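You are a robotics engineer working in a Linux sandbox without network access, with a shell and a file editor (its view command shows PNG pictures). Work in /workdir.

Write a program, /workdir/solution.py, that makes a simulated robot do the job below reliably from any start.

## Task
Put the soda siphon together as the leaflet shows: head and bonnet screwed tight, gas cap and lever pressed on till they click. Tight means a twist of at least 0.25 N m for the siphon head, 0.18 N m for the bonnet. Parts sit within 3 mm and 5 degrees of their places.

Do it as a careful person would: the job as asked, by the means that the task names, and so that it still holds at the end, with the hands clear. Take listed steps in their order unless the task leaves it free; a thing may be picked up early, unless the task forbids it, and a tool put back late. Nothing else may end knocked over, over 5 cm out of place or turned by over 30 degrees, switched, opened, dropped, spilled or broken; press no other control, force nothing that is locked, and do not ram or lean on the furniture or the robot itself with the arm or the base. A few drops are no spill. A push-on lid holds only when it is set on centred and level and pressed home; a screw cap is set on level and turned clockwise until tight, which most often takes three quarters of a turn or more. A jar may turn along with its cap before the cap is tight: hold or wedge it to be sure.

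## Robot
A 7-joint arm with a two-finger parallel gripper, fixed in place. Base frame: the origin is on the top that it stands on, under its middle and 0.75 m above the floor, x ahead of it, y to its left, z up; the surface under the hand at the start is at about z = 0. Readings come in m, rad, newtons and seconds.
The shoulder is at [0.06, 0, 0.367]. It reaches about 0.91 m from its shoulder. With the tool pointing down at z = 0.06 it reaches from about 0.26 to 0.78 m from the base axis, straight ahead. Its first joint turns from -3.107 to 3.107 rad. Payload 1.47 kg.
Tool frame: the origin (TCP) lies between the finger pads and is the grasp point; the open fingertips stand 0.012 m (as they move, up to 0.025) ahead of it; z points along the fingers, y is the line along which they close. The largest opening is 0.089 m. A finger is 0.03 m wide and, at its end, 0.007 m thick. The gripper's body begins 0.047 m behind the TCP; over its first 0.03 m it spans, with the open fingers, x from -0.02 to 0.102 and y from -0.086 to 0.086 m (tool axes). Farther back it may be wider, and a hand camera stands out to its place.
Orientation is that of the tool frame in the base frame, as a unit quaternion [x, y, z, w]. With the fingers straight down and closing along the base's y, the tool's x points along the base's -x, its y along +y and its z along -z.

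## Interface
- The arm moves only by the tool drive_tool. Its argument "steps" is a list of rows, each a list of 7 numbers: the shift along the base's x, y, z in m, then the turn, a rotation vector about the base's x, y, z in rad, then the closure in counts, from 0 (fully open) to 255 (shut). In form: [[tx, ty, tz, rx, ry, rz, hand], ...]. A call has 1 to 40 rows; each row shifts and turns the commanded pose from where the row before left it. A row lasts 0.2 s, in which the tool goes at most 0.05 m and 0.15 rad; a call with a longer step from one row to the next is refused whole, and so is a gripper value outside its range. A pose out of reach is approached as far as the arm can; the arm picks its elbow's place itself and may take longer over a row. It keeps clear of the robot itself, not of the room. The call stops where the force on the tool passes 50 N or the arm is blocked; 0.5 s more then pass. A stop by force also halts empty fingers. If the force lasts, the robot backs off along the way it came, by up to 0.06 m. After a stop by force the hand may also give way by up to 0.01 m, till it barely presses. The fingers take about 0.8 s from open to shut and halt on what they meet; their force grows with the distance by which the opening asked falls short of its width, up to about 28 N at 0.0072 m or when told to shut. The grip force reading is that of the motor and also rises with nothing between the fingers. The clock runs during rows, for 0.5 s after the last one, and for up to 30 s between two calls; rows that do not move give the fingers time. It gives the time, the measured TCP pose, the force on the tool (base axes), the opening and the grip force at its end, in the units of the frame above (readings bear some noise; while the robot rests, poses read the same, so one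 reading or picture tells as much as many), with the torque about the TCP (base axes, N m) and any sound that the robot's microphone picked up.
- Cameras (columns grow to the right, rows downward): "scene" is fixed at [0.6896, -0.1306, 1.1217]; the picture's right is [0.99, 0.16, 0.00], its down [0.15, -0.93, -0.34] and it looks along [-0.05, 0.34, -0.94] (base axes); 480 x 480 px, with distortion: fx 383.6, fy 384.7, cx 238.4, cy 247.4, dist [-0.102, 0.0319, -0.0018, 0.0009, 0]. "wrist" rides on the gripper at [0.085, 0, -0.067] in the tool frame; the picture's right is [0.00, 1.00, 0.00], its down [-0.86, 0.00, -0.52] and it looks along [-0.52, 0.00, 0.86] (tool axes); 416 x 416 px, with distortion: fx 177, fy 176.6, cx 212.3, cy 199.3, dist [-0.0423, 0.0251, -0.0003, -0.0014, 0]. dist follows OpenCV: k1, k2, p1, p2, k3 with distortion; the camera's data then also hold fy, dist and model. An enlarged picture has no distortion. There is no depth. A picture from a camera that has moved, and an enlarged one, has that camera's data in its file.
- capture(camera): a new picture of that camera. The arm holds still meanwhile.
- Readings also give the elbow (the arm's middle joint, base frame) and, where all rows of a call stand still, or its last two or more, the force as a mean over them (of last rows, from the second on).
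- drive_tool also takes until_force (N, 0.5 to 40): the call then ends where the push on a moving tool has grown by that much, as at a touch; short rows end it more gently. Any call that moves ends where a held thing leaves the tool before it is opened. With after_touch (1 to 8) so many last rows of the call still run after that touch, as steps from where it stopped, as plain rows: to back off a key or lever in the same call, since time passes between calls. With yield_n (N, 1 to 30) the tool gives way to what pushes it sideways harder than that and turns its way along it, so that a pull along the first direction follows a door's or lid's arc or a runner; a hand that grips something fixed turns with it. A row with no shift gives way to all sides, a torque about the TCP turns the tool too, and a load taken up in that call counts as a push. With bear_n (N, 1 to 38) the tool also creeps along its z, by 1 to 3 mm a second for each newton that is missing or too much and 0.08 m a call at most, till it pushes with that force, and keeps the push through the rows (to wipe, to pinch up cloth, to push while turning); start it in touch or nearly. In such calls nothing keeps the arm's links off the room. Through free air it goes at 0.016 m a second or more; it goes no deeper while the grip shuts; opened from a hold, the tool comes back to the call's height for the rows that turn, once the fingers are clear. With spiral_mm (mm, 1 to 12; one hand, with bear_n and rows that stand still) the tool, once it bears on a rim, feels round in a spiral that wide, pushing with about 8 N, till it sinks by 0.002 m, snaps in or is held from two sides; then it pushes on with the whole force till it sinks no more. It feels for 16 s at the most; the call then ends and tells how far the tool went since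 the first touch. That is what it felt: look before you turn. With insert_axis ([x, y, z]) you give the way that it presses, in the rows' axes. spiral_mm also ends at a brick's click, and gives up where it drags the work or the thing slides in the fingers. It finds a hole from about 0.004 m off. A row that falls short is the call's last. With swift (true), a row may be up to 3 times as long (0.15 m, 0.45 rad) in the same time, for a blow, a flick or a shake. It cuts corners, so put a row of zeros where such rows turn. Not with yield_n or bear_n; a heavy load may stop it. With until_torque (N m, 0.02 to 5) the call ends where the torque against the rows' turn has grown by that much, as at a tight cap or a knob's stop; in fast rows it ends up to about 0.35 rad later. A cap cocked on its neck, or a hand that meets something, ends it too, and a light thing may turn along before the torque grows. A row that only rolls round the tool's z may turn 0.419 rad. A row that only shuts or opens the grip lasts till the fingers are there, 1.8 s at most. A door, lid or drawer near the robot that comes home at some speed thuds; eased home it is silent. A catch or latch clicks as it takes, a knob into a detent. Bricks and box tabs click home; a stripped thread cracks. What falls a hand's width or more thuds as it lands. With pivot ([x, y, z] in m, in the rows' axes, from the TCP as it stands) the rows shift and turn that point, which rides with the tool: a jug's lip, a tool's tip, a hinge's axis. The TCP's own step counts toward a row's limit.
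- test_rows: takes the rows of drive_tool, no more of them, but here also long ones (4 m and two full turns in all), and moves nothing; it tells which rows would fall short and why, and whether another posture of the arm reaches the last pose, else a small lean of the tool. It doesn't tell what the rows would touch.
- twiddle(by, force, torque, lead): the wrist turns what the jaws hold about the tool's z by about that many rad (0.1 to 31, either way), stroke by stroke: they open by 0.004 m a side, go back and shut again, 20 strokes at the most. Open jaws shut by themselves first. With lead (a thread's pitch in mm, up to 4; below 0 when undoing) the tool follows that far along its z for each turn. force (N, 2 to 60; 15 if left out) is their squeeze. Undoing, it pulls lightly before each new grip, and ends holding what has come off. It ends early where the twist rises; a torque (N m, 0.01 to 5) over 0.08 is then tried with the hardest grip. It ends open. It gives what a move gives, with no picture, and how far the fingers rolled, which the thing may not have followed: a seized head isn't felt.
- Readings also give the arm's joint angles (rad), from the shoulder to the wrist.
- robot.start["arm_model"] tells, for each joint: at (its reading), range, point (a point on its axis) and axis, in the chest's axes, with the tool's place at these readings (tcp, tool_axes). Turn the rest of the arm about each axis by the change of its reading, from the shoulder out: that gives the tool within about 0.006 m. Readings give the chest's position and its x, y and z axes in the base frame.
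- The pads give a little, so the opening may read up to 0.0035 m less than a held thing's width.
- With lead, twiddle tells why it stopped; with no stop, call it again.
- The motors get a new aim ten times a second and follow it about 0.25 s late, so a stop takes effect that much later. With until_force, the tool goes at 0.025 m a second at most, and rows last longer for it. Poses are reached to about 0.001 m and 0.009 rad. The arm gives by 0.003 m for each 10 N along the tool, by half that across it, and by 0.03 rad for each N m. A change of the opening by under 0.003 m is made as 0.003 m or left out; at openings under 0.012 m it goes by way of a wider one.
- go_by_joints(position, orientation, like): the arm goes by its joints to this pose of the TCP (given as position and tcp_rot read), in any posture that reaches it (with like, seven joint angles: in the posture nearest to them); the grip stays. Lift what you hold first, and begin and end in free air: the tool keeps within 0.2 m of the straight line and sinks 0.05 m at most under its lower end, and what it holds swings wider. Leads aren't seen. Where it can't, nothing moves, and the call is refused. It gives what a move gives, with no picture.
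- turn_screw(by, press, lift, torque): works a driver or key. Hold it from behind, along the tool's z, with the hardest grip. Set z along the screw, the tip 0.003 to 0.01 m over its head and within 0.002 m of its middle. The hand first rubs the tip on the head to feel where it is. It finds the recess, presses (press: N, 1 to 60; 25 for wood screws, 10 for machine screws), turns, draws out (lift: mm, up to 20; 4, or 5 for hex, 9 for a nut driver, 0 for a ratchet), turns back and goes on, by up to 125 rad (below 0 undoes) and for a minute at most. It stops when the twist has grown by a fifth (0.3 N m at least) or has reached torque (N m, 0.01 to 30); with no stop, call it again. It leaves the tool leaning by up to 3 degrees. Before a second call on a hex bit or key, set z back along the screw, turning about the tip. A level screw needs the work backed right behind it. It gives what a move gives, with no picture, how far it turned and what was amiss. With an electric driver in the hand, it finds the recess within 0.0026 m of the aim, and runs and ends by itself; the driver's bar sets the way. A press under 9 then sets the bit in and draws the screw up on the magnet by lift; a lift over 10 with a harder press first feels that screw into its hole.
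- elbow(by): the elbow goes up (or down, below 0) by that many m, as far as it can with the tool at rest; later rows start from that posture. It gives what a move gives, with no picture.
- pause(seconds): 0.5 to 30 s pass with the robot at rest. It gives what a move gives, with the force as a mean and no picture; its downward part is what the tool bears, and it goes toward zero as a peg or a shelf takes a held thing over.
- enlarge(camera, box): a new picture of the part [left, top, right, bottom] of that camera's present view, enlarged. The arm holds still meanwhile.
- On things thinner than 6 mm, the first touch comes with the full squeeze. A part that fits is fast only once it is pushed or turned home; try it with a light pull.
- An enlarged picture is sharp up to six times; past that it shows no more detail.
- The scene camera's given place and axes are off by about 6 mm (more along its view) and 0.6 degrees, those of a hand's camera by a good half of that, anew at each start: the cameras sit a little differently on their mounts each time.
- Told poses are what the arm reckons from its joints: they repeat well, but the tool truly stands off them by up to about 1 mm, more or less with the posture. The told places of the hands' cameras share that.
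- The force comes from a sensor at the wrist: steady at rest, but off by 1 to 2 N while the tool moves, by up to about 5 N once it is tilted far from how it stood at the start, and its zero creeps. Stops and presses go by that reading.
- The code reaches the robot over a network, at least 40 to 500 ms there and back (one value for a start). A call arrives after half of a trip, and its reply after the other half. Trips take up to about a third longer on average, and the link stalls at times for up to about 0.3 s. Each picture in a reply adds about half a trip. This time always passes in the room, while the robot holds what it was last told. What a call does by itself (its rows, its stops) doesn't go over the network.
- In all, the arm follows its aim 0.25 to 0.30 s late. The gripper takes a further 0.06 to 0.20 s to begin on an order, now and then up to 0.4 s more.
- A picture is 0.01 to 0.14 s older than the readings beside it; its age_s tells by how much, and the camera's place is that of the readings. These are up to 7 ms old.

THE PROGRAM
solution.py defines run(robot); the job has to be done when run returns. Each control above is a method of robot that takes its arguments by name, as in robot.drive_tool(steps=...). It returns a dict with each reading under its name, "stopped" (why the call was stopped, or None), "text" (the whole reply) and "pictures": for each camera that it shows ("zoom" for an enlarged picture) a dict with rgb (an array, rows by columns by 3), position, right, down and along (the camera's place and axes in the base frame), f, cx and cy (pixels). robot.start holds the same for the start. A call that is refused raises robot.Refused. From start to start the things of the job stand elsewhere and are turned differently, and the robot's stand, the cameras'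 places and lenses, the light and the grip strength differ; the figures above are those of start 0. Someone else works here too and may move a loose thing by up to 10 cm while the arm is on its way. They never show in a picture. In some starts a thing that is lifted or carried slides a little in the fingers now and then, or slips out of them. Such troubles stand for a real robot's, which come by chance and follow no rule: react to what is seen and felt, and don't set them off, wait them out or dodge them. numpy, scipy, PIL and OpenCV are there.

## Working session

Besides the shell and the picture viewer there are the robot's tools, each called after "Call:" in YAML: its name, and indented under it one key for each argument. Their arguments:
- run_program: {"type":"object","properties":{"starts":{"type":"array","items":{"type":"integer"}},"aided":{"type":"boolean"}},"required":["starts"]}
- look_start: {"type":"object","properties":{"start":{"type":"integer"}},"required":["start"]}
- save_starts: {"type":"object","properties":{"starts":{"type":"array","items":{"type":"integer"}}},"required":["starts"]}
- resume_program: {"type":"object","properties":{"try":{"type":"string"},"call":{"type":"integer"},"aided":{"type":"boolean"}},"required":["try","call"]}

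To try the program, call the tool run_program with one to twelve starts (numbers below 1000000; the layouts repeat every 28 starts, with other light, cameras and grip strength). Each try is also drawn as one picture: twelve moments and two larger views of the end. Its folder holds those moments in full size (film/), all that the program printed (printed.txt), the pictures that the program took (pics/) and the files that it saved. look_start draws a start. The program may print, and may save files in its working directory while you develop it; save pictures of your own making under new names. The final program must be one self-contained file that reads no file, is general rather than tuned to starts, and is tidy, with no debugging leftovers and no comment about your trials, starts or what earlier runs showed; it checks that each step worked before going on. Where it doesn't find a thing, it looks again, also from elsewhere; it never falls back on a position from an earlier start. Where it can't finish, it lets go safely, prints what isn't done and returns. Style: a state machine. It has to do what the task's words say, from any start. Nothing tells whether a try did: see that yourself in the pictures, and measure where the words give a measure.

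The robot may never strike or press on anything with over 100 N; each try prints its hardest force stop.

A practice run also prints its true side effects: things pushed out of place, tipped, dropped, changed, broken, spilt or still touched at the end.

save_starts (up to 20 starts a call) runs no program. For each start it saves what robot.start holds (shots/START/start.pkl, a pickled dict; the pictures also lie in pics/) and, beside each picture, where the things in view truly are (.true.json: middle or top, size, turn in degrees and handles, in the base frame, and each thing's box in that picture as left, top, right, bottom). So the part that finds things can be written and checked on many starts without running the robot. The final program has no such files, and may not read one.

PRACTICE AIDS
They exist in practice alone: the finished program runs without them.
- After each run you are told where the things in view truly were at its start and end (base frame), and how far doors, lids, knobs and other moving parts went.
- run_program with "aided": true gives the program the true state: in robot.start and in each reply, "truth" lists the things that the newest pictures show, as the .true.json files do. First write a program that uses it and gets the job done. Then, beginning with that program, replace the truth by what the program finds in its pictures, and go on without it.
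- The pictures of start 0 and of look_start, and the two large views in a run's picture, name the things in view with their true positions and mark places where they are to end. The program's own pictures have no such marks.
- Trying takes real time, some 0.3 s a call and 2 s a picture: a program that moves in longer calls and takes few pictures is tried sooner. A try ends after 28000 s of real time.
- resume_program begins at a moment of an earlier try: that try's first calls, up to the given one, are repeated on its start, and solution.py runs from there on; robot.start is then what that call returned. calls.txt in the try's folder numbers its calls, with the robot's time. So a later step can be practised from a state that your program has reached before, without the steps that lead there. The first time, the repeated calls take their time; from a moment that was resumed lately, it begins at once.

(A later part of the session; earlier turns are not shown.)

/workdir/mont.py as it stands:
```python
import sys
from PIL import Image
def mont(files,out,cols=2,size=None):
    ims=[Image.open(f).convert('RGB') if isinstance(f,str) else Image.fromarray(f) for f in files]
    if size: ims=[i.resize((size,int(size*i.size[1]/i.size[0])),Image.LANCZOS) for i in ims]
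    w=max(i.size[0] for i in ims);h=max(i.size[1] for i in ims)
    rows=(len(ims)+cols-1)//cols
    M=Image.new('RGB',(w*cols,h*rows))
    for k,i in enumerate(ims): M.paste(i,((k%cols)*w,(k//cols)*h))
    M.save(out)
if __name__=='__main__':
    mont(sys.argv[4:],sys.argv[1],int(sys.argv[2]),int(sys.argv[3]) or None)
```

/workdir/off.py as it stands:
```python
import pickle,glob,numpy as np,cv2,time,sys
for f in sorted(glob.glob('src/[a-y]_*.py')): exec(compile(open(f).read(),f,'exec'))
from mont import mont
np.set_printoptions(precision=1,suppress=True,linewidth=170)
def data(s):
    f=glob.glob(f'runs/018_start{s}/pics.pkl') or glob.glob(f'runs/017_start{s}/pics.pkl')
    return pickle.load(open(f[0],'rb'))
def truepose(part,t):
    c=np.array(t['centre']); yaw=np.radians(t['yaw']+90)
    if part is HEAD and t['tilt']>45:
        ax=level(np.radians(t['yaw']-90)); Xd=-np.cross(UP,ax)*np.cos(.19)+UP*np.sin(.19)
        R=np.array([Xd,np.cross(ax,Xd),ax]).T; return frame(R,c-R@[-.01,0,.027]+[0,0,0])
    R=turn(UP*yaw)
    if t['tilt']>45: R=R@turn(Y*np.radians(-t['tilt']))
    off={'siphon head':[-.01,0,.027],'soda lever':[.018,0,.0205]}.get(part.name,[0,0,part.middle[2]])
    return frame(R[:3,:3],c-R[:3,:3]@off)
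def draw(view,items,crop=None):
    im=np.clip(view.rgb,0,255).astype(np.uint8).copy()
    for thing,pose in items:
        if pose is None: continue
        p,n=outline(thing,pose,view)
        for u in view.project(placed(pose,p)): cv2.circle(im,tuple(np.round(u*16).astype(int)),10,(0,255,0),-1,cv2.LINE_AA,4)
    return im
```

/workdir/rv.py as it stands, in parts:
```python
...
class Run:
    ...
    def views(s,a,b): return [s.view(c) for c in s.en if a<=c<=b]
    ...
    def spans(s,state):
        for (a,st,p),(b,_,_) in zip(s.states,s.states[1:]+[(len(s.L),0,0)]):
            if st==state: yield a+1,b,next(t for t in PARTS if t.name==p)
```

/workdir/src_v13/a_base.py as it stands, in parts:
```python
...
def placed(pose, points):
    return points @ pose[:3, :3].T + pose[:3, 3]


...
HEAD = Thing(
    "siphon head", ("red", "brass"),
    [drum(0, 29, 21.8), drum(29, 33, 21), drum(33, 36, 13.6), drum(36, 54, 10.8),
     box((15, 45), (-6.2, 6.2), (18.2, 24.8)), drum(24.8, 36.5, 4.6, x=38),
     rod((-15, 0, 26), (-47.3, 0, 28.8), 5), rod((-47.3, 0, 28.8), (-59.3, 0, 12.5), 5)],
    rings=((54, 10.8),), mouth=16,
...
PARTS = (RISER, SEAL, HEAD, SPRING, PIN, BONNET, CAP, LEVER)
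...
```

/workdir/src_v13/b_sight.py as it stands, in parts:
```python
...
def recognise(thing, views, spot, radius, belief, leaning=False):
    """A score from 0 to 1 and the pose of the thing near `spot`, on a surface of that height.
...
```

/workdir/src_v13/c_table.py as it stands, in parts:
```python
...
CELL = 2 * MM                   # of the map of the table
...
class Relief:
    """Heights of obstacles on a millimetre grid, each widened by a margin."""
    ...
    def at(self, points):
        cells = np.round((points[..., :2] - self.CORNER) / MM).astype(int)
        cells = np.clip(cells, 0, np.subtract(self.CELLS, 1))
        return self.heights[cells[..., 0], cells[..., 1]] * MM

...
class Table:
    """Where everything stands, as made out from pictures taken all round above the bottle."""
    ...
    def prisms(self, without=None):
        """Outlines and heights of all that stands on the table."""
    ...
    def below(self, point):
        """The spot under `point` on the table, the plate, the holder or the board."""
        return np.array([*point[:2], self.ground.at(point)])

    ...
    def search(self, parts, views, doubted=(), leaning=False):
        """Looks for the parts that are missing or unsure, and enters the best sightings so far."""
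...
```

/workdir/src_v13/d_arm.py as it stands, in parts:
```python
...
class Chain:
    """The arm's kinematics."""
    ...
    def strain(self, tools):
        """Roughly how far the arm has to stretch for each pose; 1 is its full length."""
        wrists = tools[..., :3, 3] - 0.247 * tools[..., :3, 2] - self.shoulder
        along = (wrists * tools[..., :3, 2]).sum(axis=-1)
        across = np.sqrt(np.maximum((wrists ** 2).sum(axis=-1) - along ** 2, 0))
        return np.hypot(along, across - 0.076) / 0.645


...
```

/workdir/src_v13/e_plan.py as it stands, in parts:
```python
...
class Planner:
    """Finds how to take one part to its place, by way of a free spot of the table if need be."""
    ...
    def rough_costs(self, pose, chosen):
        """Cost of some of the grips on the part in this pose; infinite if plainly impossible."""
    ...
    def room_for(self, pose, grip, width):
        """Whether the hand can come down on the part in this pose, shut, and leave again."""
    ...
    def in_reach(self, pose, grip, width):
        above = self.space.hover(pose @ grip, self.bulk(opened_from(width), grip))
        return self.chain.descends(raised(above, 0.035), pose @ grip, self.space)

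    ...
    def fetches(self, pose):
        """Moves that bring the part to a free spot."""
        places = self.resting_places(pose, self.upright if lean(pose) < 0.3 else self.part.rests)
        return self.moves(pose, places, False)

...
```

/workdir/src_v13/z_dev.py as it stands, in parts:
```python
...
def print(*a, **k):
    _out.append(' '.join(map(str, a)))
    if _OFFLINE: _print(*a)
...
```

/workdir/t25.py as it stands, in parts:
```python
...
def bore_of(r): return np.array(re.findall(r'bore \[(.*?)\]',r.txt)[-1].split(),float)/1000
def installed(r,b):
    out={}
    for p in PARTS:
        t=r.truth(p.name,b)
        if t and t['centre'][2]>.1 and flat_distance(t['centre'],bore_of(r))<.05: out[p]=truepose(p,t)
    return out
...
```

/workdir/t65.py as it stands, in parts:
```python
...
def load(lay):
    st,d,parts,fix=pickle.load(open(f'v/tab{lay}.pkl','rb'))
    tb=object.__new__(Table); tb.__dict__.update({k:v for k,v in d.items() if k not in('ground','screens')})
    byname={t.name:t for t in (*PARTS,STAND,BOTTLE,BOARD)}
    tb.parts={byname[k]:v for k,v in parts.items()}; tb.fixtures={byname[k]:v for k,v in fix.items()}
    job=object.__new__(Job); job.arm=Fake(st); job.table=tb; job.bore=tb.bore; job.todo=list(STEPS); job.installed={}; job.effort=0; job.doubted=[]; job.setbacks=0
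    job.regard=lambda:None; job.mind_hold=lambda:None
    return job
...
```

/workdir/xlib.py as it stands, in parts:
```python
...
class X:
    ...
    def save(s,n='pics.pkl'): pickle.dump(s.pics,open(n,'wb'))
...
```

Call:
run_program:
  starts: [136,137,138,139,140,141,142,143,144,145]

```text
start 136: the program ran to its end; ended at 1049 s after 611 calls; force stops 0; side effects: none; picture: runs/062_start136/film.png
truly, at the start (base frame, m): riser tube middle [0.247, 0.271, 0.101], turned -14.0 degrees; neck seal middle [0.329, 0.121, 0.004], turned 147.0 degrees; valve pin middle [0.639, 0.114, 0.021], turned 119.0 degrees; siphon head middle [0.698, 0.272, 0.02], turned 78.0 degrees; bonnet middle [0.807, 0.172, 0.014], turned 99.0 degrees; gas cap middle [0.587, -0.01, 0.008], turned 155.0 degrees; soda lever middle [0.809, 0.312, 0.02], turned 68.0 degrees; siphon bottle middle [0.5, 0.245, 0.088], turned 0.0 degrees; peg board middle [0.297, 0.244, 0.084], turned -14.0 degrees
truly, at the end (base frame, m): valve pin middle [0.5, 0.244, 0.22], turned -30.0 degrees; siphon head middle [0.509, 0.246, 0.182], turned 94.0 degrees; bonnet middle [0.5, 0.245, 0.212], turned 112.0 degrees; gas cap middle [0.462, 0.242, 0.189], turned -19.0 degrees; soda lever middle [0.482, 0.244, 0.236], turned 94.0 degrees; siphon bottle middle [0.5, 0.245, 0.088], turned 1.0 degrees; peg board middle [0.296, 0.243, 0.084], turned -14.0 degrees; leaflet middle [0.808, 0.514, 0.133], turned 5.0 degrees
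valve spring, LOCATE: it is not where it was seen
The siphon is put together.

start 137: the program ran to its end; ended at 1106 s after 508 calls; force stops 1, the hardest at 50 N; side effects: none; picture: runs/062_start137/film.png
truly, at the start (base frame, m): riser tube middle [0.185, 0.346, 0.101], turned 16.0 degrees; neck seal middle [0.31, 0.171, 0.004], turned 120.0 degrees; valve spring middle [0.434, 0.394, 0.011], turned 66.0 degrees; valve pin middle [0.599, 0.4, 0.021], turned 64.0 degrees; siphon head middle [0.687, 0.38, 0.02], turned 152.0 degrees; bonnet middle [0.442, 0.155, 0.014], turned 163.0 degrees; gas cap middle [0.706, 0.196, 0.008], turned -70.0 degrees; soda lever middle [0.751, 0.091, 0.02], turned -74.0 degrees; peg board middle [0.242, 0.347, 0.084], turned 16.0 degrees; gas cartridge box middle [0.03, 0.645, 0.036], turned 6.0 degrees
truly, at the end (base frame, m): valve pin middle [0.45, 0.295, 0.22], turned -135.0 degrees; siphon head middle [0.441, 0.293, 0.182], turned -78.0 degrees; bonnet middle [0.45, 0.295, 0.212], turned 167.0 degrees; gas cap middle [0.487, 0.303, 0.189], turned -56.0 degrees; soda lever middle [0.467, 0.299, 0.236], turned -78.0 degrees; siphon bottle middle [0.45, 0.295, 0.088], turned 0.0 degrees; peg board middle [0.242, 0.346, 0.084], turned 16.0 degrees
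The siphon is put together.

start 138: the program ran to its end; ended at 856 s after 503 calls; force stops 0; side effects: none; picture: runs/062_start138/film.png
truly, at the start (base frame, m): riser tube middle [0.221, 0.453, 0.101], turned -25.0 degrees; neck seal middle [0.141, 0.222, 0.004], turned 174.0 degrees; valve spring middle [0.186, 0.385, 0.006], turned -34.0 degrees; valve pin middle [0.226, 0.22, 0.021], turned 147.0 degrees; siphon head middle [0.591, 0.226, 0.02], turned 126.0 degrees; bonnet middle [0.811, 0.18, 0.014], turned 41.0 degrees; gas cap middle [0.544, 0.34, 0.008], turned 47.0 degrees; soda lever middle [0.721, 0.218, 0.02], turned 43.0 degrees; siphon bottle middle [0.45, 0.295, 0.088], turned 0.0 degrees; peg board middle [0.265, 0.415, 0.084], turned -25.0 degrees
truly, at the end (base frame, m): valve spring middle [0.45, 0.294, 0.202], turned 51.0 degrees; valve pin middle [0.008, 0.181, 0.008], turned 14.0 degrees; siphon head middle [0.458, 0.298, 0.182], turned 109.0 degrees; bonnet middle [0.811, 0.18, 0.014], turned 41.0 degrees; gas cap middle [0.544, 0.34, 0.008], turned 47.0 degrees; soda lever middle [0.721, 0.218, 0.02], turned 43.0 degrees; peg board middle [0.265, 0.415, 0.084], turned -25.0 degrees; gas cartridge box middle [0.03, 0.645, 0.036], turned 6.0 degrees
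valve pin, PLACE: a move was cut short (the held thing left the tool; the commanded pose is now the measured one)
valve pin, CHECK: it is not in its place
valve pin, LOCATE: it found no way there; nothing moved
valve pin, LOCATE: it found no way there; nothing moved
valve pin, LOCATE: it found no way there; nothing moved
valve pin, LOCATE: it found no way there; nothing moved
valve pin, LOCATE: it found no way there; nothing moved
valve pin, LOCATE: it found no way there; nothing moved
valve pin, LOCATE: it found no way there; nothing moved
valve pin, LOCATE: it found no way there; nothing moved
valve pin, LOCATE: it found no way there; nothing moved
valve pin, LOCATE: it found no way there; nothing moved
valve pin, LOCATE: it found no way there; nothing moved
valve pin, LOCATE: it found no way there; nothing moved
valve pin, LOCATE: it found no way there; nothing moved
valve pin, LOCATE: it found no way there; nothing moved
valve pin, LOCATE: it found no way there; nothing moved
valve pin, LOCATE: it found no way there; nothing moved
valve pin, LOCATE: it found no way there; nothing moved
valve pin, LOCATE: it found no way there; nothing moved
Not done: valve pin, bonnet, gas cap, soda lever

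start 139: the program ran to its end; ended at 1040 s after 557 calls; force stops 0; side effects: none; picture: runs/062_start139/film.png
truly, at the start (base frame, m): riser tube middle [0.176, 0.453, 0.101], turned -6.0 degrees; neck seal middle [0.333, 0.285, 0.004], turned 36.0 degrees; valve spring middle [0.471, 0.122, 0.011], turned 11.0 degrees; valve pin middle [0.451, 0.416, 0.021], turned -162.0 degrees; siphon head middle [0.636, 0.374, 0.02], turned -4.0 degrees; bonnet middle [0.341, 0.199, 0.014], turned 31.0 degrees; gas cap middle [0.717, 0.198, 0.008], turned 84.0 degrees; soda lever middle [0.818, 0.346, 0.02], turned -116.0 degrees; peg board middle [0.229, 0.432, 0.084], turned -6.0 degrees; gas cartridge box middle [0.03, 0.645, 0.036], turned 6.0 degrees; siphon bottle middle [0.45, 0.295, 0.088], turned 0.0 degrees
truly, at the end (base frame, m): valve pin middle [0.451, 0.295, 0.22], turned 111.0 degrees; siphon head middle [0.46, 0.297, 0.182], turned 99.0 degrees; bonnet middle [0.451, 0.295, 0.212], turned 31.0 degrees; gas cap middle [0.413, 0.29, 0.189], turned -91.0 degrees; soda lever middle [0.433, 0.293, 0.236], turned 98.0 degrees; siphon bottle middle [0.451, 0.295, 0.088], turned 0.0 degrees; peg board middle [0.229, 0.432, 0.084], turned -5.0 degrees; leaflet middle [0.749, 0.56, 0.133], turned -7.0 degrees
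soda lever, PICK: it has been moved
soda lever, LOCATE: it is not where it was seen
The siphon is put together.

start 140: the program ran to its end; ended at 1169 s after 557 calls; force stops 0; side effects: none; picture: runs/062_start140/film.png
truly, at the start (base frame, m): riser tube middle [0.315, 0.29, 0.101], turned -7.0 degrees; neck seal middle [0.579, 0.115, 0.004], turned 138.0 degrees; valve spring middle [0.441, 0.172, 0.011], turned -113.0 degrees; valve pin middle [0.429, 0.402, 0.021], turned 144.0 degrees; siphon head middle [0.71, 0.13, 0.02], turned -153.0 degrees; bonnet middle [0.802, 0.273, 0.014], turned -157.0 degrees; gas cap middle [0.585, 0.454, 0.008], turned -168.0 degrees; soda lever middle [0.858, 0.196, 0.02], turned 85.0 degrees; peg board middle [0.368, 0.269, 0.084], turned -7.0 degrees; siphon bottle middle [0.6, 0.295, 0.088], turned 0.0 degrees
truly, at the end (base frame, m): valve pin middle [0.6, 0.294, 0.22], turned -156.0 degrees; siphon head middle [0.591, 0.294, 0.182], turned -87.0 degrees; bonnet middle [0.6, 0.294, 0.212], turned -149.0 degrees; gas cap middle [0.638, 0.296, 0.189], turned -168.0 degrees; soda lever middle [0.618, 0.295, 0.236], turned -87.0 degrees; siphon bottle middle [0.6, 0.294, 0.088], turned 0.0 degrees; peg board middle [0.368, 0.269, 0.084], turned -7.0 degrees
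The siphon is put together.

start 141: the program ran to its end; ended at 1081 s after 510 calls; force stops 0; side effects: none; picture: runs/062_start141/film.png
truly, at the start (base frame, m): riser tube middle [0.69, -0.371, 0.101], turned -164.0 degrees; neck seal middle [0.372, -0.443, 0.004], turned -144.0 degrees; valve spring middle [0.723, -0.232, 0.011], turned 90.0 degrees; valve pin middle [0.342, -0.18, 0.021], turned -112.0 degrees; siphon head middle [0.271, -0.337, 0.02], turned 83.0 degrees; bonnet middle [0.42, -0.17, 0.014], turned 51.0 degrees; gas cap middle [0.448, -0.064, 0.008], turned 107.0 degrees; soda lever middle [0.091, -0.306, 0.02], turned -136.0 degrees; leaflet middle [0.133, -0.608, 0.133], turned -178.0 degrees; siphon bottle middle [0.45, -0.295, 0.088], turned 180.0 degrees
truly, at the end (base frame, m): valve pin middle [0.45, -0.296, 0.22], turned 93.0 degrees; siphon head middle [0.454, -0.303, 0.182], turned 27.0 degrees; bonnet middle [0.45, -0.295, 0.212], turned -20.0 degrees; gas cap middle [0.432, -0.261, 0.189], turned -137.0 degrees; soda lever middle [0.442, -0.279, 0.236], turned 28.0 degrees; siphon bottle middle [0.45, -0.295, 0.088], turned -179.0 degrees; peg board middle [0.633, -0.372, 0.084], turned -164.0 degrees
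The siphon is put together.

start 142: the program ran to its end; ended at 1076 s after 554 calls; force stops 0; side effects: none; picture: runs/062_start142/film.png
truly, at the start (base frame, m): riser tube middle [0.62, 0.233, 0.101], turned -148.0 degrees; neck seal middle [0.457, 0.277, 0.004], turned 122.0 degrees; valve spring middle [0.477, 0.352, 0.011], turned 73.0 degrees; valve pin middle [0.613, 0.371, 0.021], turned 57.0 degrees; siphon head middle [0.317, 0.281, 0.02], turned -72.0 degrees; bonnet middle [0.264, 0.049, 0.014], turned -92.0 degrees; gas cap middle [0.305, -0.169, 0.008], turned 10.0 degrees; soda lever middle [0.176, -0.081, 0.02], turned -177.0 degrees
truly, at the end (base frame, m): valve pin middle [0.385, 0.11, 0.22], turned 50.0 degrees; siphon head middle [0.394, 0.109, 0.182], turned 85.0 degrees; bonnet middle [0.385, 0.11, 0.212], turned 24.0 degrees; gas cap middle [0.347, 0.113, 0.189], turned -175.0 degrees; soda lever middle [0.367, 0.111, 0.236], turned 85.0 degrees; siphon bottle middle [0.385, 0.11, 0.088], turned -134.0 degrees; peg board middle [0.565, 0.216, 0.084], turned -148.0 degrees
The siphon is put together.

start 143: the program ran to its end; ended at 1184 s after 531 calls; force stops 0; side effects: none; picture: runs/062_start143/film.png
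truly, at the start (base frame, m): riser tube middle [0.256, 0.459, 0.101], turned -6.0 degrees; neck seal middle [0.499, 0.179, 0.004], turned 87.0 degrees; valve spring middle [0.456, 0.197, 0.011], turned 117.0 degrees; valve pin middle [0.335, 0.212, 0.021], turned -62.0 degrees; siphon head middle [0.643, 0.377, 0.02], turned 133.0 degrees; bonnet middle [0.589, 0.176, 0.014], turned 131.0 degrees; gas cap middle [0.57, 0.231, 0.008], turned 82.0 degrees; soda lever middle [0.735, 0.252, 0.02], turned 65.0 degrees; siphon bottle middle [0.45, 0.295, 0.088], turned 0.0 degrees; peg board middle [0.309, 0.439, 0.084], turned -6.0 degrees
truly, at the end (base frame, m): valve pin middle [0.449, 0.294, 0.22], turned 161.0 degrees; siphon head middle [0.459, 0.296, 0.182], turned 101.0 degrees; bonnet middle [0.45, 0.295, 0.212], turned 131.0 degrees; gas cap middle [0.412, 0.288, 0.189], turned -91.0 degrees; soda lever middle [0.432, 0.292, 0.236], turned 100.0 degrees; siphon bottle middle [0.45, 0.295, 0.088], turned -1.0 degrees; peg board middle [0.309, 0.439, 0.084], turned -5.0 degrees
The siphon is put together.

start 144: the program ran to its end; ended at 1418 s after 629 calls; force stops 0; side effects: none; picture: runs/062_start144/film.png
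truly, at the start (base frame, m): riser tube middle [0.656, -0.268, 0.101], turned -152.0 degrees; neck seal middle [0.464, -0.287, 0.004], turned 104.0 degrees; valve spring middle [0.587, -0.422, 0.011], turned 158.0 degrees; valve pin middle [0.583, -0.154, 0.021], turned -125.0 degrees; siphon head middle [0.013, -0.325, 0.02], turned 116.0 degrees; bonnet middle [0.211, -0.434, 0.014], turned -157.0 degrees; gas cap middle [0.484, -0.175, 0.008], turned 168.0 degrees; soda lever middle [0.121, -0.364, 0.02], turned 27.0 degrees; siphon bottle middle [0.35, -0.295, 0.088], turned 180.0 degrees; leaflet middle [0.086, -0.604, 0.133], turned 178.0 degrees
truly, at the end (base frame, m): valve pin middle [0.35, -0.296, 0.22], turned -105.0 degrees; siphon head middle [0.353, -0.304, 0.182], turned 20.0 degrees; bonnet middle [0.35, -0.296, 0.212], turned -121.0 degrees; gas cap middle [0.337, -0.26, 0.189], turned -83.0 degrees; soda lever middle [0.344, -0.279, 0.236], turned 21.0 degrees; siphon bottle middle [0.35, -0.296, 0.088], turned 180.0 degrees; peg board middle [0.6, -0.281, 0.084], turned -152.0 degrees; leaflet middle [0.086, -0.604, 0.133], turned 178.0 degrees
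riser tube, PLACE: a move was cut short (stopped in row 8: the held thing left the tool; the commanded pose is now the measured one)
siphon head, SET_DOWN: a move was cut short (stopped in row 4: the held thing left the tool; the commanded pose is now the measured one)
bonnet, PLACE: a move was cut short (the held thing left the tool; the commanded pose is now the measured one)
The siphon is put together.

start 145: the program ran to its end; ended at 986 s after 531 calls; force stops 0; side effects: none; picture: runs/062_start145/film.png
truly, at the start (base frame, m): riser tube middle [0.291, 0.119, 0.101], turned 31.0 degrees; neck seal middle [0.357, 0.287, 0.004], turned -110.0 degrees; valve spring middle [0.655, 0.035, 0.011], turned -103.0 degrees; valve pin middle [0.619, 0.05, 0.021], turned -75.0 degrees; siphon head middle [0.615, 0.322, 0.02], turned 99.0 degrees; bonnet middle [0.482, 0.129, 0.014], turned 43.0 degrees; gas cap middle [0.53, 0.034, 0.008], turned -109.0 degrees; soda lever middle [0.736, 0.349, 0.02], turned -30.0 degrees; peg board middle [0.346, 0.134, 0.084], turned 31.0 degrees; siphon bottle middle [0.6, 0.195, 0.088], turned 0.0 degrees
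truly, at the end (base frame, m): valve pin middle [0.6, 0.195, 0.22], turned -168.0 degrees; siphon head middle [0.609, 0.194, 0.182], turned 84.0 degrees; bonnet middle [0.6, 0.195, 0.212], turned 36.0 degrees; gas cap middle [0.562, 0.199, 0.189], turned 70.0 degrees; soda lever middle [0.582, 0.197, 0.236], turned 83.0 degrees; siphon bottle middle [0.6, 0.195, 0.088], turned 0.0 degrees; peg board middle [0.346, 0.134, 0.084], turned 31.0 degrees; leaflet middle [0.796, 0.534, 0.133], turned 1.0 degrees
The siphon is put together.
```

```bash
cd /workdir && cat t53.py && python3 t53.py 062_start136,500,245 062_start137,450,295 062_start139,450,295 062_start140,600,295 062_start141,450,-295 062_start142,385,110 062_start143,450,295 062_start144,350,-295 062_start145,600,195
```

```text
"""one picture per CHECK (close-ups centred on the siphon's axis with the open hand)"""
import json,glob,sys,numpy as np,cv2
from mont import mont
from PIL import Image
def checks(run,b):
    P=f'runs/{run}/pics'; groups=[]
    for f in sorted(glob.glob(P+'/*_zoom.json')):
        n=int(f.split('/')[-1].split('_')[0]); d=json.load(open(f))
        R=np.array([d['right'],d['down'],d['along']]); l=R@(np.array([*b,0.195])-d['position'])
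        if l[2]<=0 or not 0.3<d['position'][2]<0.42: continue
        im=Image.open(f[:-4]+'png'); W=im.size[0]
        u,v=d['f']*l[0]/l[2]+d['cx'],d['f']*l[1]/l[2]+d['cy']
        if np.hypot(u-W/2,v-W/2)/d['f']*l[2]<0.045 and W/d['f']*l[2]<0.22:
            r=int(d['f']*0.045/l[2]); c=cv2.getRectSubPix(np.array(im.convert('RGB')),(2*r,2*r),(float(u),float(v)))
            c=cv2.resize(c,(200,200),interpolation=cv2.INTER_AREA)
            if groups and n-groups[-1][-1][0]<=5: groups[-1].append((n,c))
            else: groups.append([(n,c)])
    out=[]
    for g in groups:
        if len(g)>=3:
            n,c=g[1]; cv2.putText(c,f'{run[-2:]}:{n}',(3,14),0,0.5,(255,255,0),1); out.append(c)
    return out
rows=[]
for a in sys.argv[1:]:
    run,x,y=a.split(','); c=checks(run,(float(x),float(y))); print(run,len(c)); rows.append(c)
N=max(map(len,rows))
mont([c for r in rows for c in r+[np.zeros((200,200,3),np.uint8)]*(N-len(r))],'m.png',N,170)
062_start136 0
062_start137 0
062_start139 0
062_start140 0
062_start141 0
062_start142 0
062_start143 0
062_start144 0
062_start145 0Traceback (most recent call last):
  File "/workdir/t53.py", line 27, in <module>
    mont([c for r in rows for c in r+[np.zeros((200,200,3),np.uint8)]*(N-len(r))],'m.png',N,170)
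    ~~~~^^^^^^^^^^^^^^^^^^^^^^^^^^^^^^^^^^^^^^^^^^^^^^^^^^^^^^^^^^^^^^^^^^^^^^^^^^^^^^^^^^^^^^^^
  File "/workdir/mont.py", line 6, in mont
    w=max(i.size[0] for i in ims);h=max(i.size[1] for i in ims)
ValueError: max() iterable argument is empty
```

```bash
cd /workdir && python3 t53.py 062_start136,.500,.245 062_start137,.450,.295 062_start139,.450,.295 062_start140,.600,.295 062_start141,.450,-.295 062_start142,.385,.110 062_start143,.450,.295 062_start144,.350,-.295 062_start145,.600,.195
```

```text
062_start136 8
062_start137 8
062_start139 8
062_start140 8
062_start141 8
062_start142 8
062_start143 8
062_start144 8
062_start145 8
```

View /workdir/m.png

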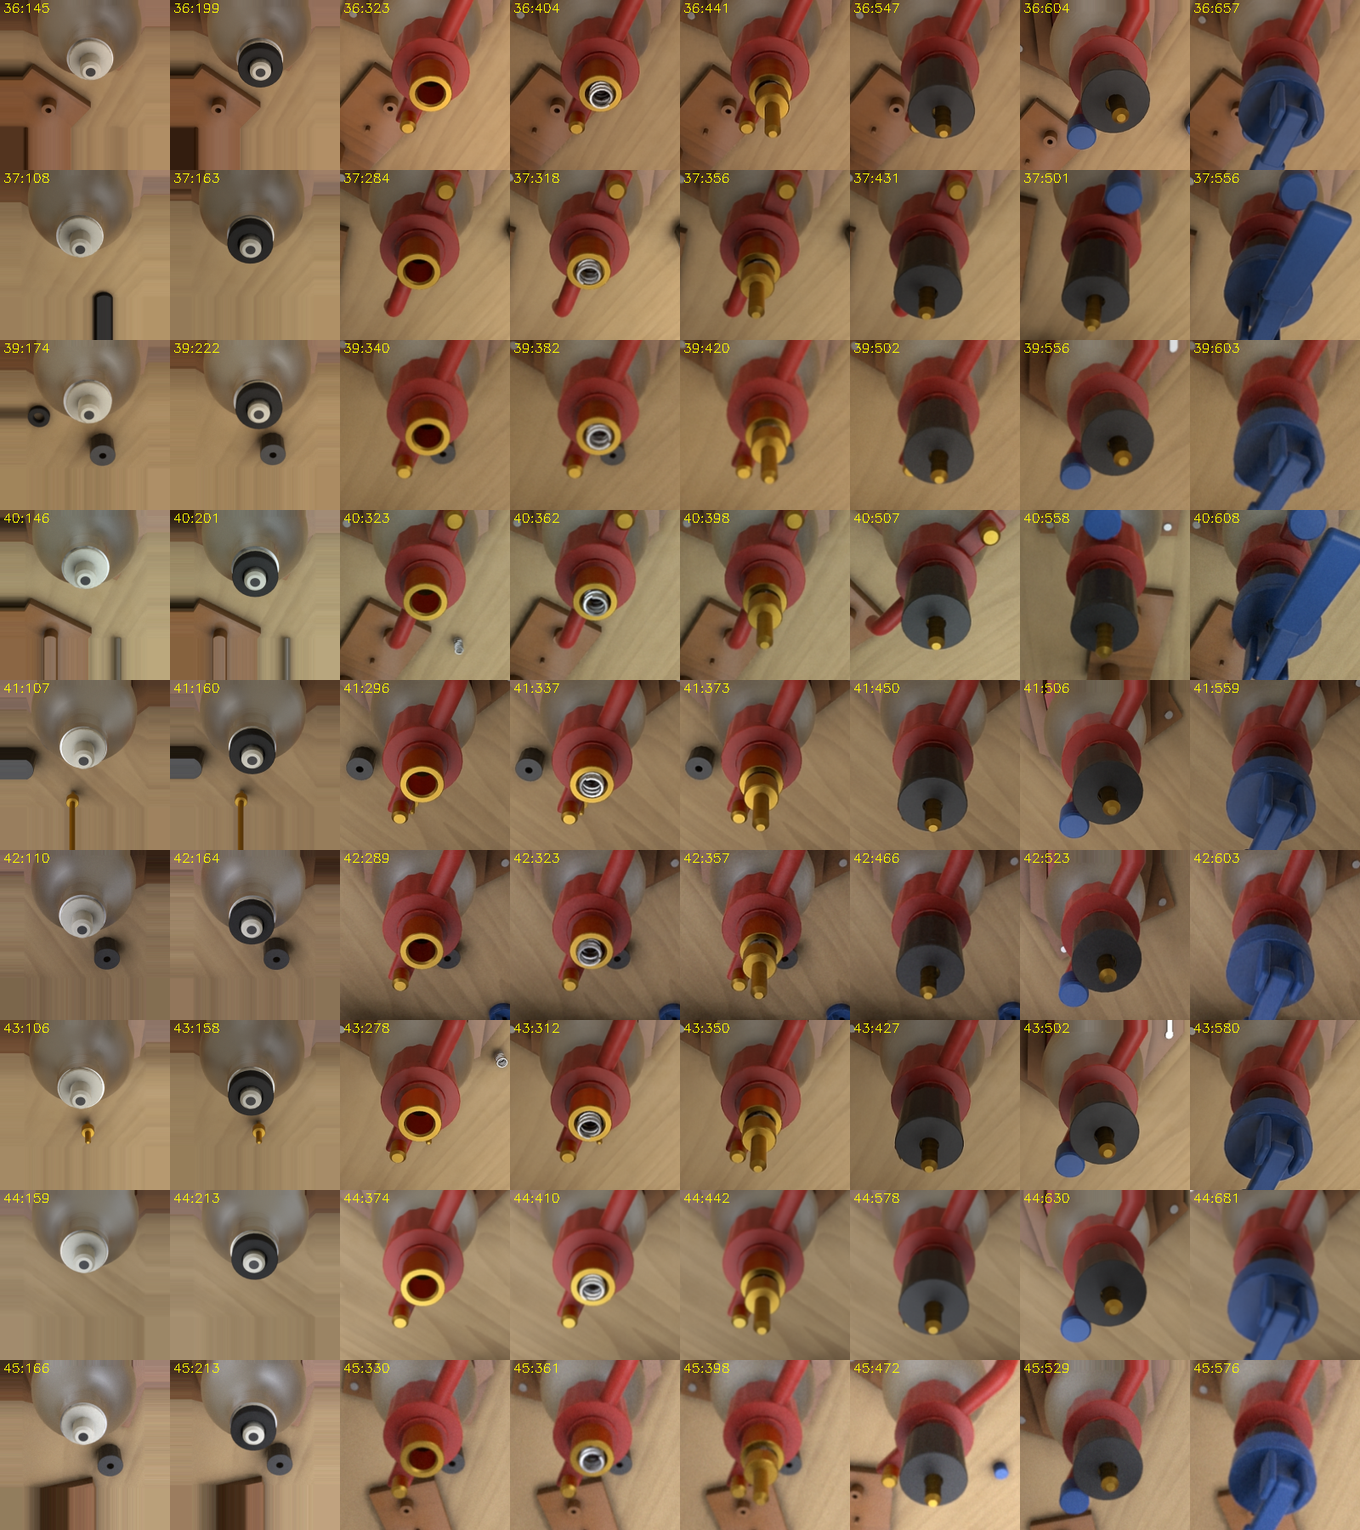

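```bash
cd /workdir && python3 - <<'EOF'
import pickle,numpy as np,glob
np.set_printoptions(precision=2,suppress=True,linewidth=190)
acc=[]
for d in sorted(glob.glob('runs/0[3-6]*_start*/log.pkl')):
    txt=open(d[:-7]+'printed.txt').read()
    if 'found no way' not in txt and not d.startswith('runs/06'): continue
    s,L=pickle.load(open(d,'rb')); last=s
    for n,k,r in L:
        if isinstance(r,tuple): print(d[5:-8],'from',np.array(last['joint angles']),np.array(last['position']),'to',np.array(k['like']),np.array(k['position']))
        elif 'joint angles' in r:
            last=r
            if n=='go_by_joints': acc.append(k['like'])
acc=np.array(acc); print(len(acc),acc.min(0),acc.max(0)); print(np.array(s['arm_model']['range']).T)
EOF
awk '$1>=395' runs/062_start138/calls.txt | head -60 | tr '\n' ';'
```

```text
031_start30 from [ 0.75  0.13 -0.02  2.7  -0.92  0.15 -0.77] [0.32 0.27 0.11] to [ 0.38  0.07 -0.06  2.78 -0.51 -0.3  -0.37] [0.45 0.2  0.18]
038_start95 from [ 0.55  0.74  0.03  0.89 -0.23  1.35 -2.2 ] [0.68 0.33 0.38] to [ 0.42  0.34  0.02  1.46 -0.01  1.18  0.05] [0.62 0.26 0.4 ]
039_start99 from [-1.09 -0.79  0.59  2.28  0.42  1.36  2.61] [ 0.39 -0.09  0.44] to [-0.53 -0.7   0.    2.35  0.05  1.31  2.9 ] [ 0.34 -0.15  0.45]
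060_start99 from [-1.09 -0.79  0.59  2.29  0.42  1.35  2.61] [ 0.39 -0.09  0.44] to [-0.53 -0.7   0.    2.35  0.05  1.31  2.9 ] [ 0.34 -0.15  0.45]
061_start110 from [ 1.47 -0.57 -0.24  2.82 -0.7   0.34 -2.37] [0.18 0.38 0.31] to [ 0.5   0.04  0.51  2.1  -2.47 -0.01  0.71] [0.32 0.51 0.35]
4746 [-1.86 -0.82 -0.59  0.69 -2.68 -1.07 -2.97] [1.9  1.26 0.6  2.99 2.29 2.06 2.9 ]
[[-3.05 -2.02 -3.05 -0.05 -3.05 -1.66 -3.05]
 [ 3.05  2.06  3.05  3.16  3.05  3.11  3.05]]
395 700.1 s enlarge;396 713.4 s go_by_joints;397 713.5 s enlarge;398 713.7 s enlarge;399 713.8 s enlarge;400 717.5 s go_by_joints;401 717.6 s enlarge;402 717.8 s enlarge;403 718.0 s enlarge;404 720.9 s go_by_joints;405 721.0 s enlarge;406 721.2 s enlarge;407 721.4 s enlarge;408 724.2 s go_by_joints;409 724.4 s enlarge;410 724.5 s enlarge;411 724.7 s enlarge;412 728.5 s go_by_joints;413 729.9 s go_by_joints;414 731.4 s go_by_joints;415 731.5 s enlarge;416 734.8 s go_by_joints;417 734.9 s enlarge;418 738.5 s go_by_joints;419 738.6 s enlarge;420 741.9 s go_by_joints;421 742.0 s enlarge;422 745.6 s go_by_joints;423 745.7 s enlarge;424 749.0 s go_by_joints;425 749.1 s enlarge;426 752.7 s go_by_joints;427 752.8 s enlarge;428 756.1 s go_by_joints;429 756.2 s enlarge;430 759.9 s go_by_joints;431 760.0 s enlarge;432 763.3 s go_by_joints;433 763.5 s enlarge;434 767.0 s go_by_joints;435 767.2 s enlarge;436 770.4 s go_by_joints;437 770.5 s enlarge;438 774.1 s go_by_joints;439 774.2 s enlarge;440 777.5 s go_by_joints;441 777.6 s enlarge;442 781.2 s go_by_joints;443 781.4 s enlarge;444 784.6 s go_by_joints;445 784.8 s enlarge;446 788.4 s go_by_joints;447 788.5 s enlarge;448 791.8 s go_by_joints;449 791.9 s enlarge;450 795.5 s go_by_joints;451 795.6 s enlarge;452 798.9 s go_by_joints;453 799.0 s enlarge;454 802.6 s go_by_joints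;
```

View /workdir/runs/062_start138/film.png

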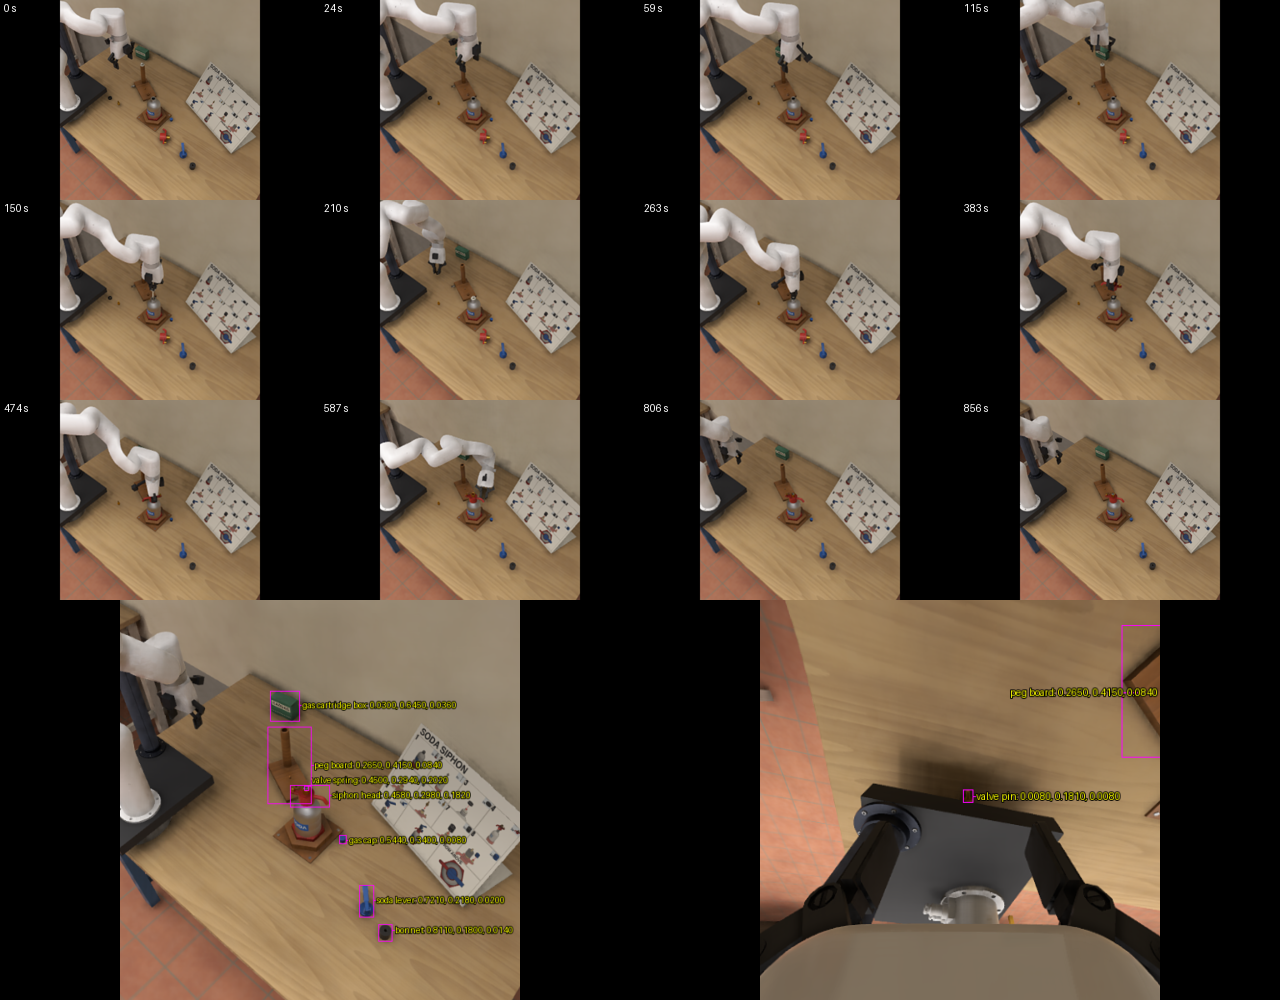

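```bash
cd /workdir && cat > t67.py <<'EOF'
from rv import *
from t25 import bore_of,installed
r=Run('061_start103'); bore=bore_of(r)
a,b,p=list(r.spans('survey'))[1]; v=r.views(a,b)[:12]; tb=Table(v,bore); tb.parts.update(installed(r,b)); tb.search([q for q in PARTS if q not in tb.parts],v)
a,b,p=[s for s in r.spans('locate') if s[0]>a][0]; v=r.views(a,b); spot=tb.below(placed(tb.parts[HEAD],HEAD.middle))
s,pose=recognise(HEAD,v,spot,.03,lambda p:1); tb.parts[HEAD]=pose; print(s,pose[:3,3]*1000,pose[:3,2],pose[:3,0])
ch=Chain(r.start); P=Planner(HEAD,tb,ch); G=P.grips; allg=np.arange(len(G.poses))
tools=pose@G.poses; tilt=np.arccos(np.clip(-tools[:,2,2],-1,1)); st=ch.strain(tools); print(len(allg),((tilt<1.4)&(st<.99)).sum())
c=P.rough_costs(pose,allg); ok=np.flatnonzero(np.isfinite(c)); print('rough',len(ok))
a=[i for i in ok if P.room_for(pose,G.poses[i],G.widths[i])]; print('room',len(a), np.unique(np.round(np.degrees(tilt[a]))), st[a].min() if a else 0)
b=[i for i in a if P.in_reach(pose,G.poses[i],G.widths[i])]; print('reach',len(b))
t=time.time(); print('fetch',any(P.fetches(pose)),time.time()-t)
R=Relief(tb.prisms(),0).at(tb.grid); c=np.round((pose[:2,3]-tb.grid[0,0,:2])/CELL).astype(int)
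im=np.clip(np.sqrt(R[c[0]-150:c[0]+100,c[1]-150:c[1]+100]/.28)*255,0,255).astype(np.uint8); Image.fromarray(cv2.resize(im,None,fx=3,fy=3,interpolation=0)).save('m.png')
EOF
python3 t67.py
```

```text
0.0 [0. 0. 0.] [0. 0. 1.] [1. 0. 0.]
134402 69362
rough 0
room 0 [] 0
reach 0
fetch False 0.22250771522521973Traceback (most recent call last):
  File "/workdir/t67.py", line 14, in <module>
    im=np.clip(np.sqrt(R[c[0]-150:c[0]+100,c[1]-150:c[1]+100]/.28)*255,0,255).astype(np.uint8); Image.fromarray(cv2.resize(im,None,fx=3,fy=3,interpolation=0)).save('m.png')
                                                                                                                ~~~~~~~~~~^^^^^^^^^^^^^^^^^^^^^^^^^^^^^^^^^^^
cv2.error: OpenCV(4.12.0) /io/opencv/modules/imgproc/src/resize.cpp:4208: error: (-215:Assertion failed) !ssize.empty() in function 'resize'
```

View /workdir/m.png

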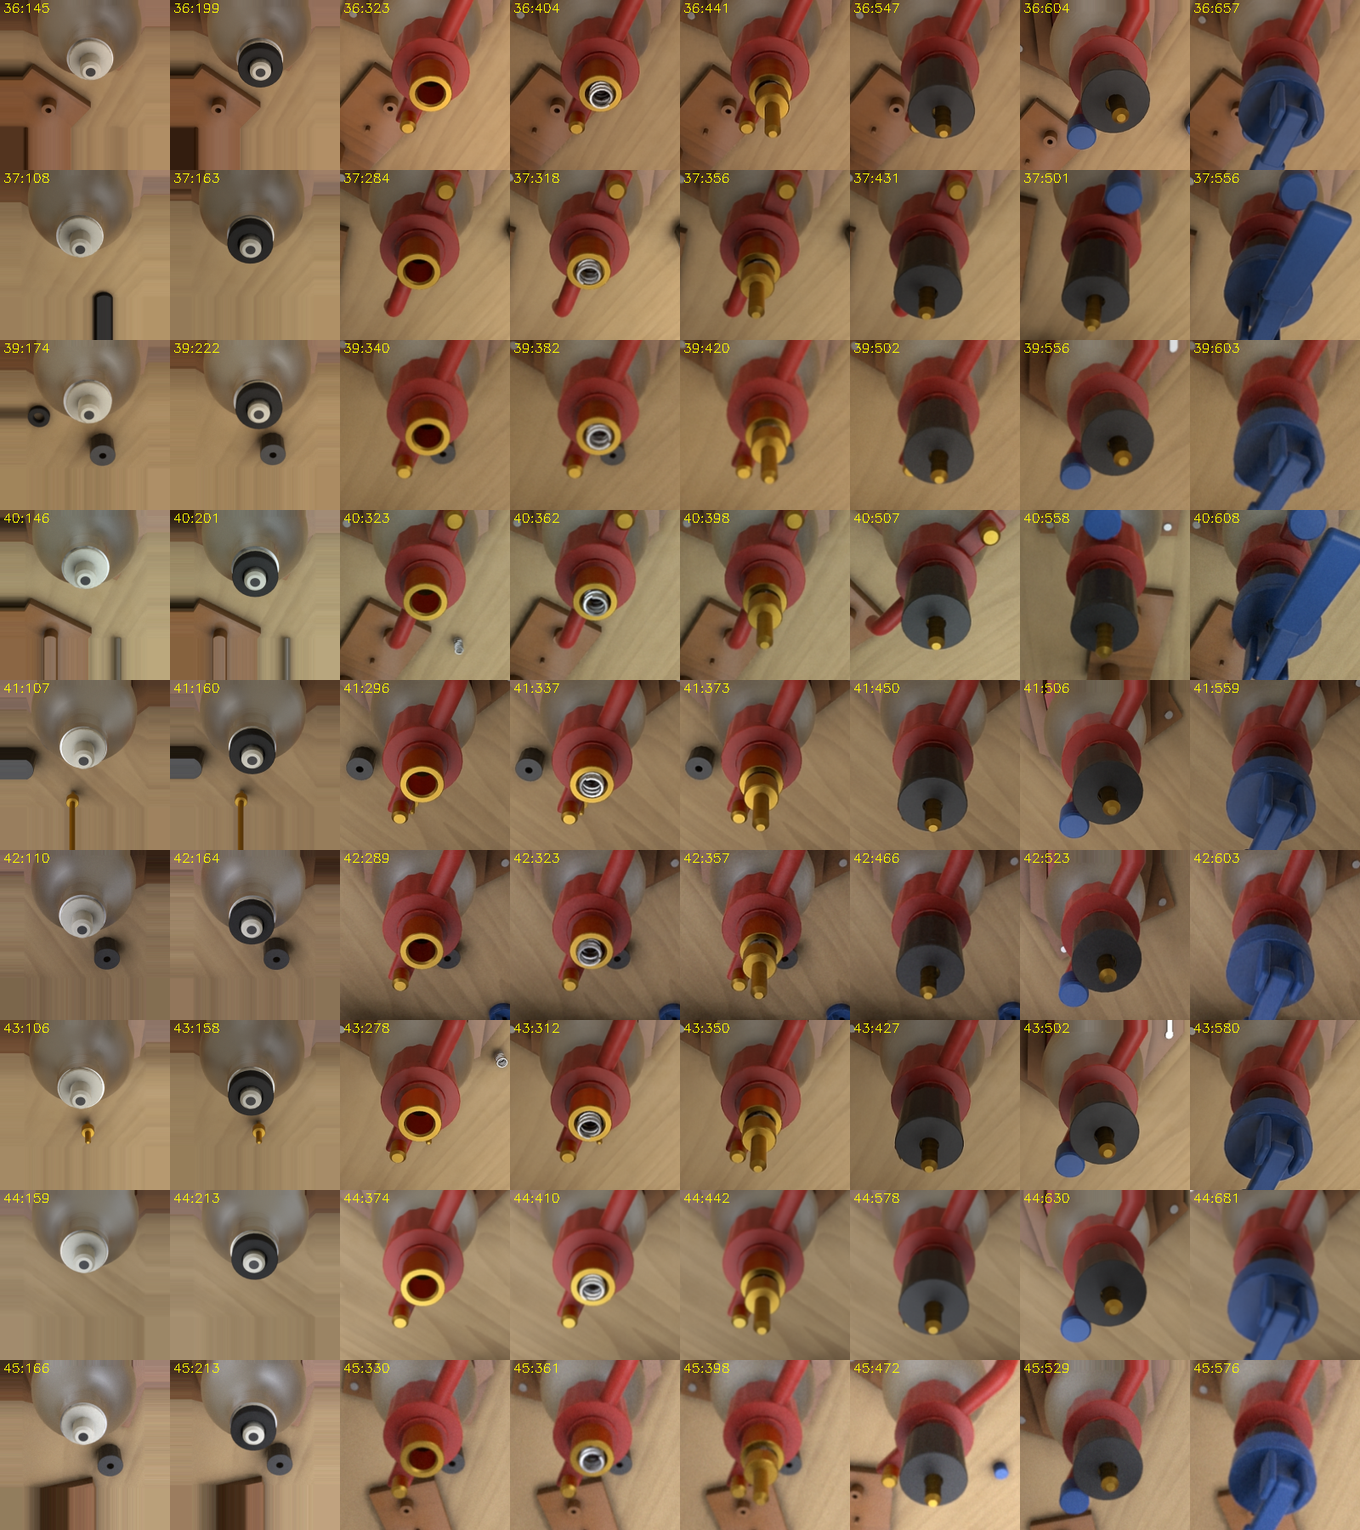

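```bash
cd /workdir && sed -i "s/a,b,p=list(r.spans('survey'))\[1\]/a,b,p=[s for s in r.spans('survey') if s[0]>220][0]/" t67.py && python3 t67.py
```

```text
0.7450095110776102 [770.6 401.4  33.4] [-0.9  0.1 -0.4] [ 0.3  0.9 -0.3]
134402 8702
rough 200
room 14 [35.] 0.9718250136603697
reach 0
fetch False 0.708280086517334
```

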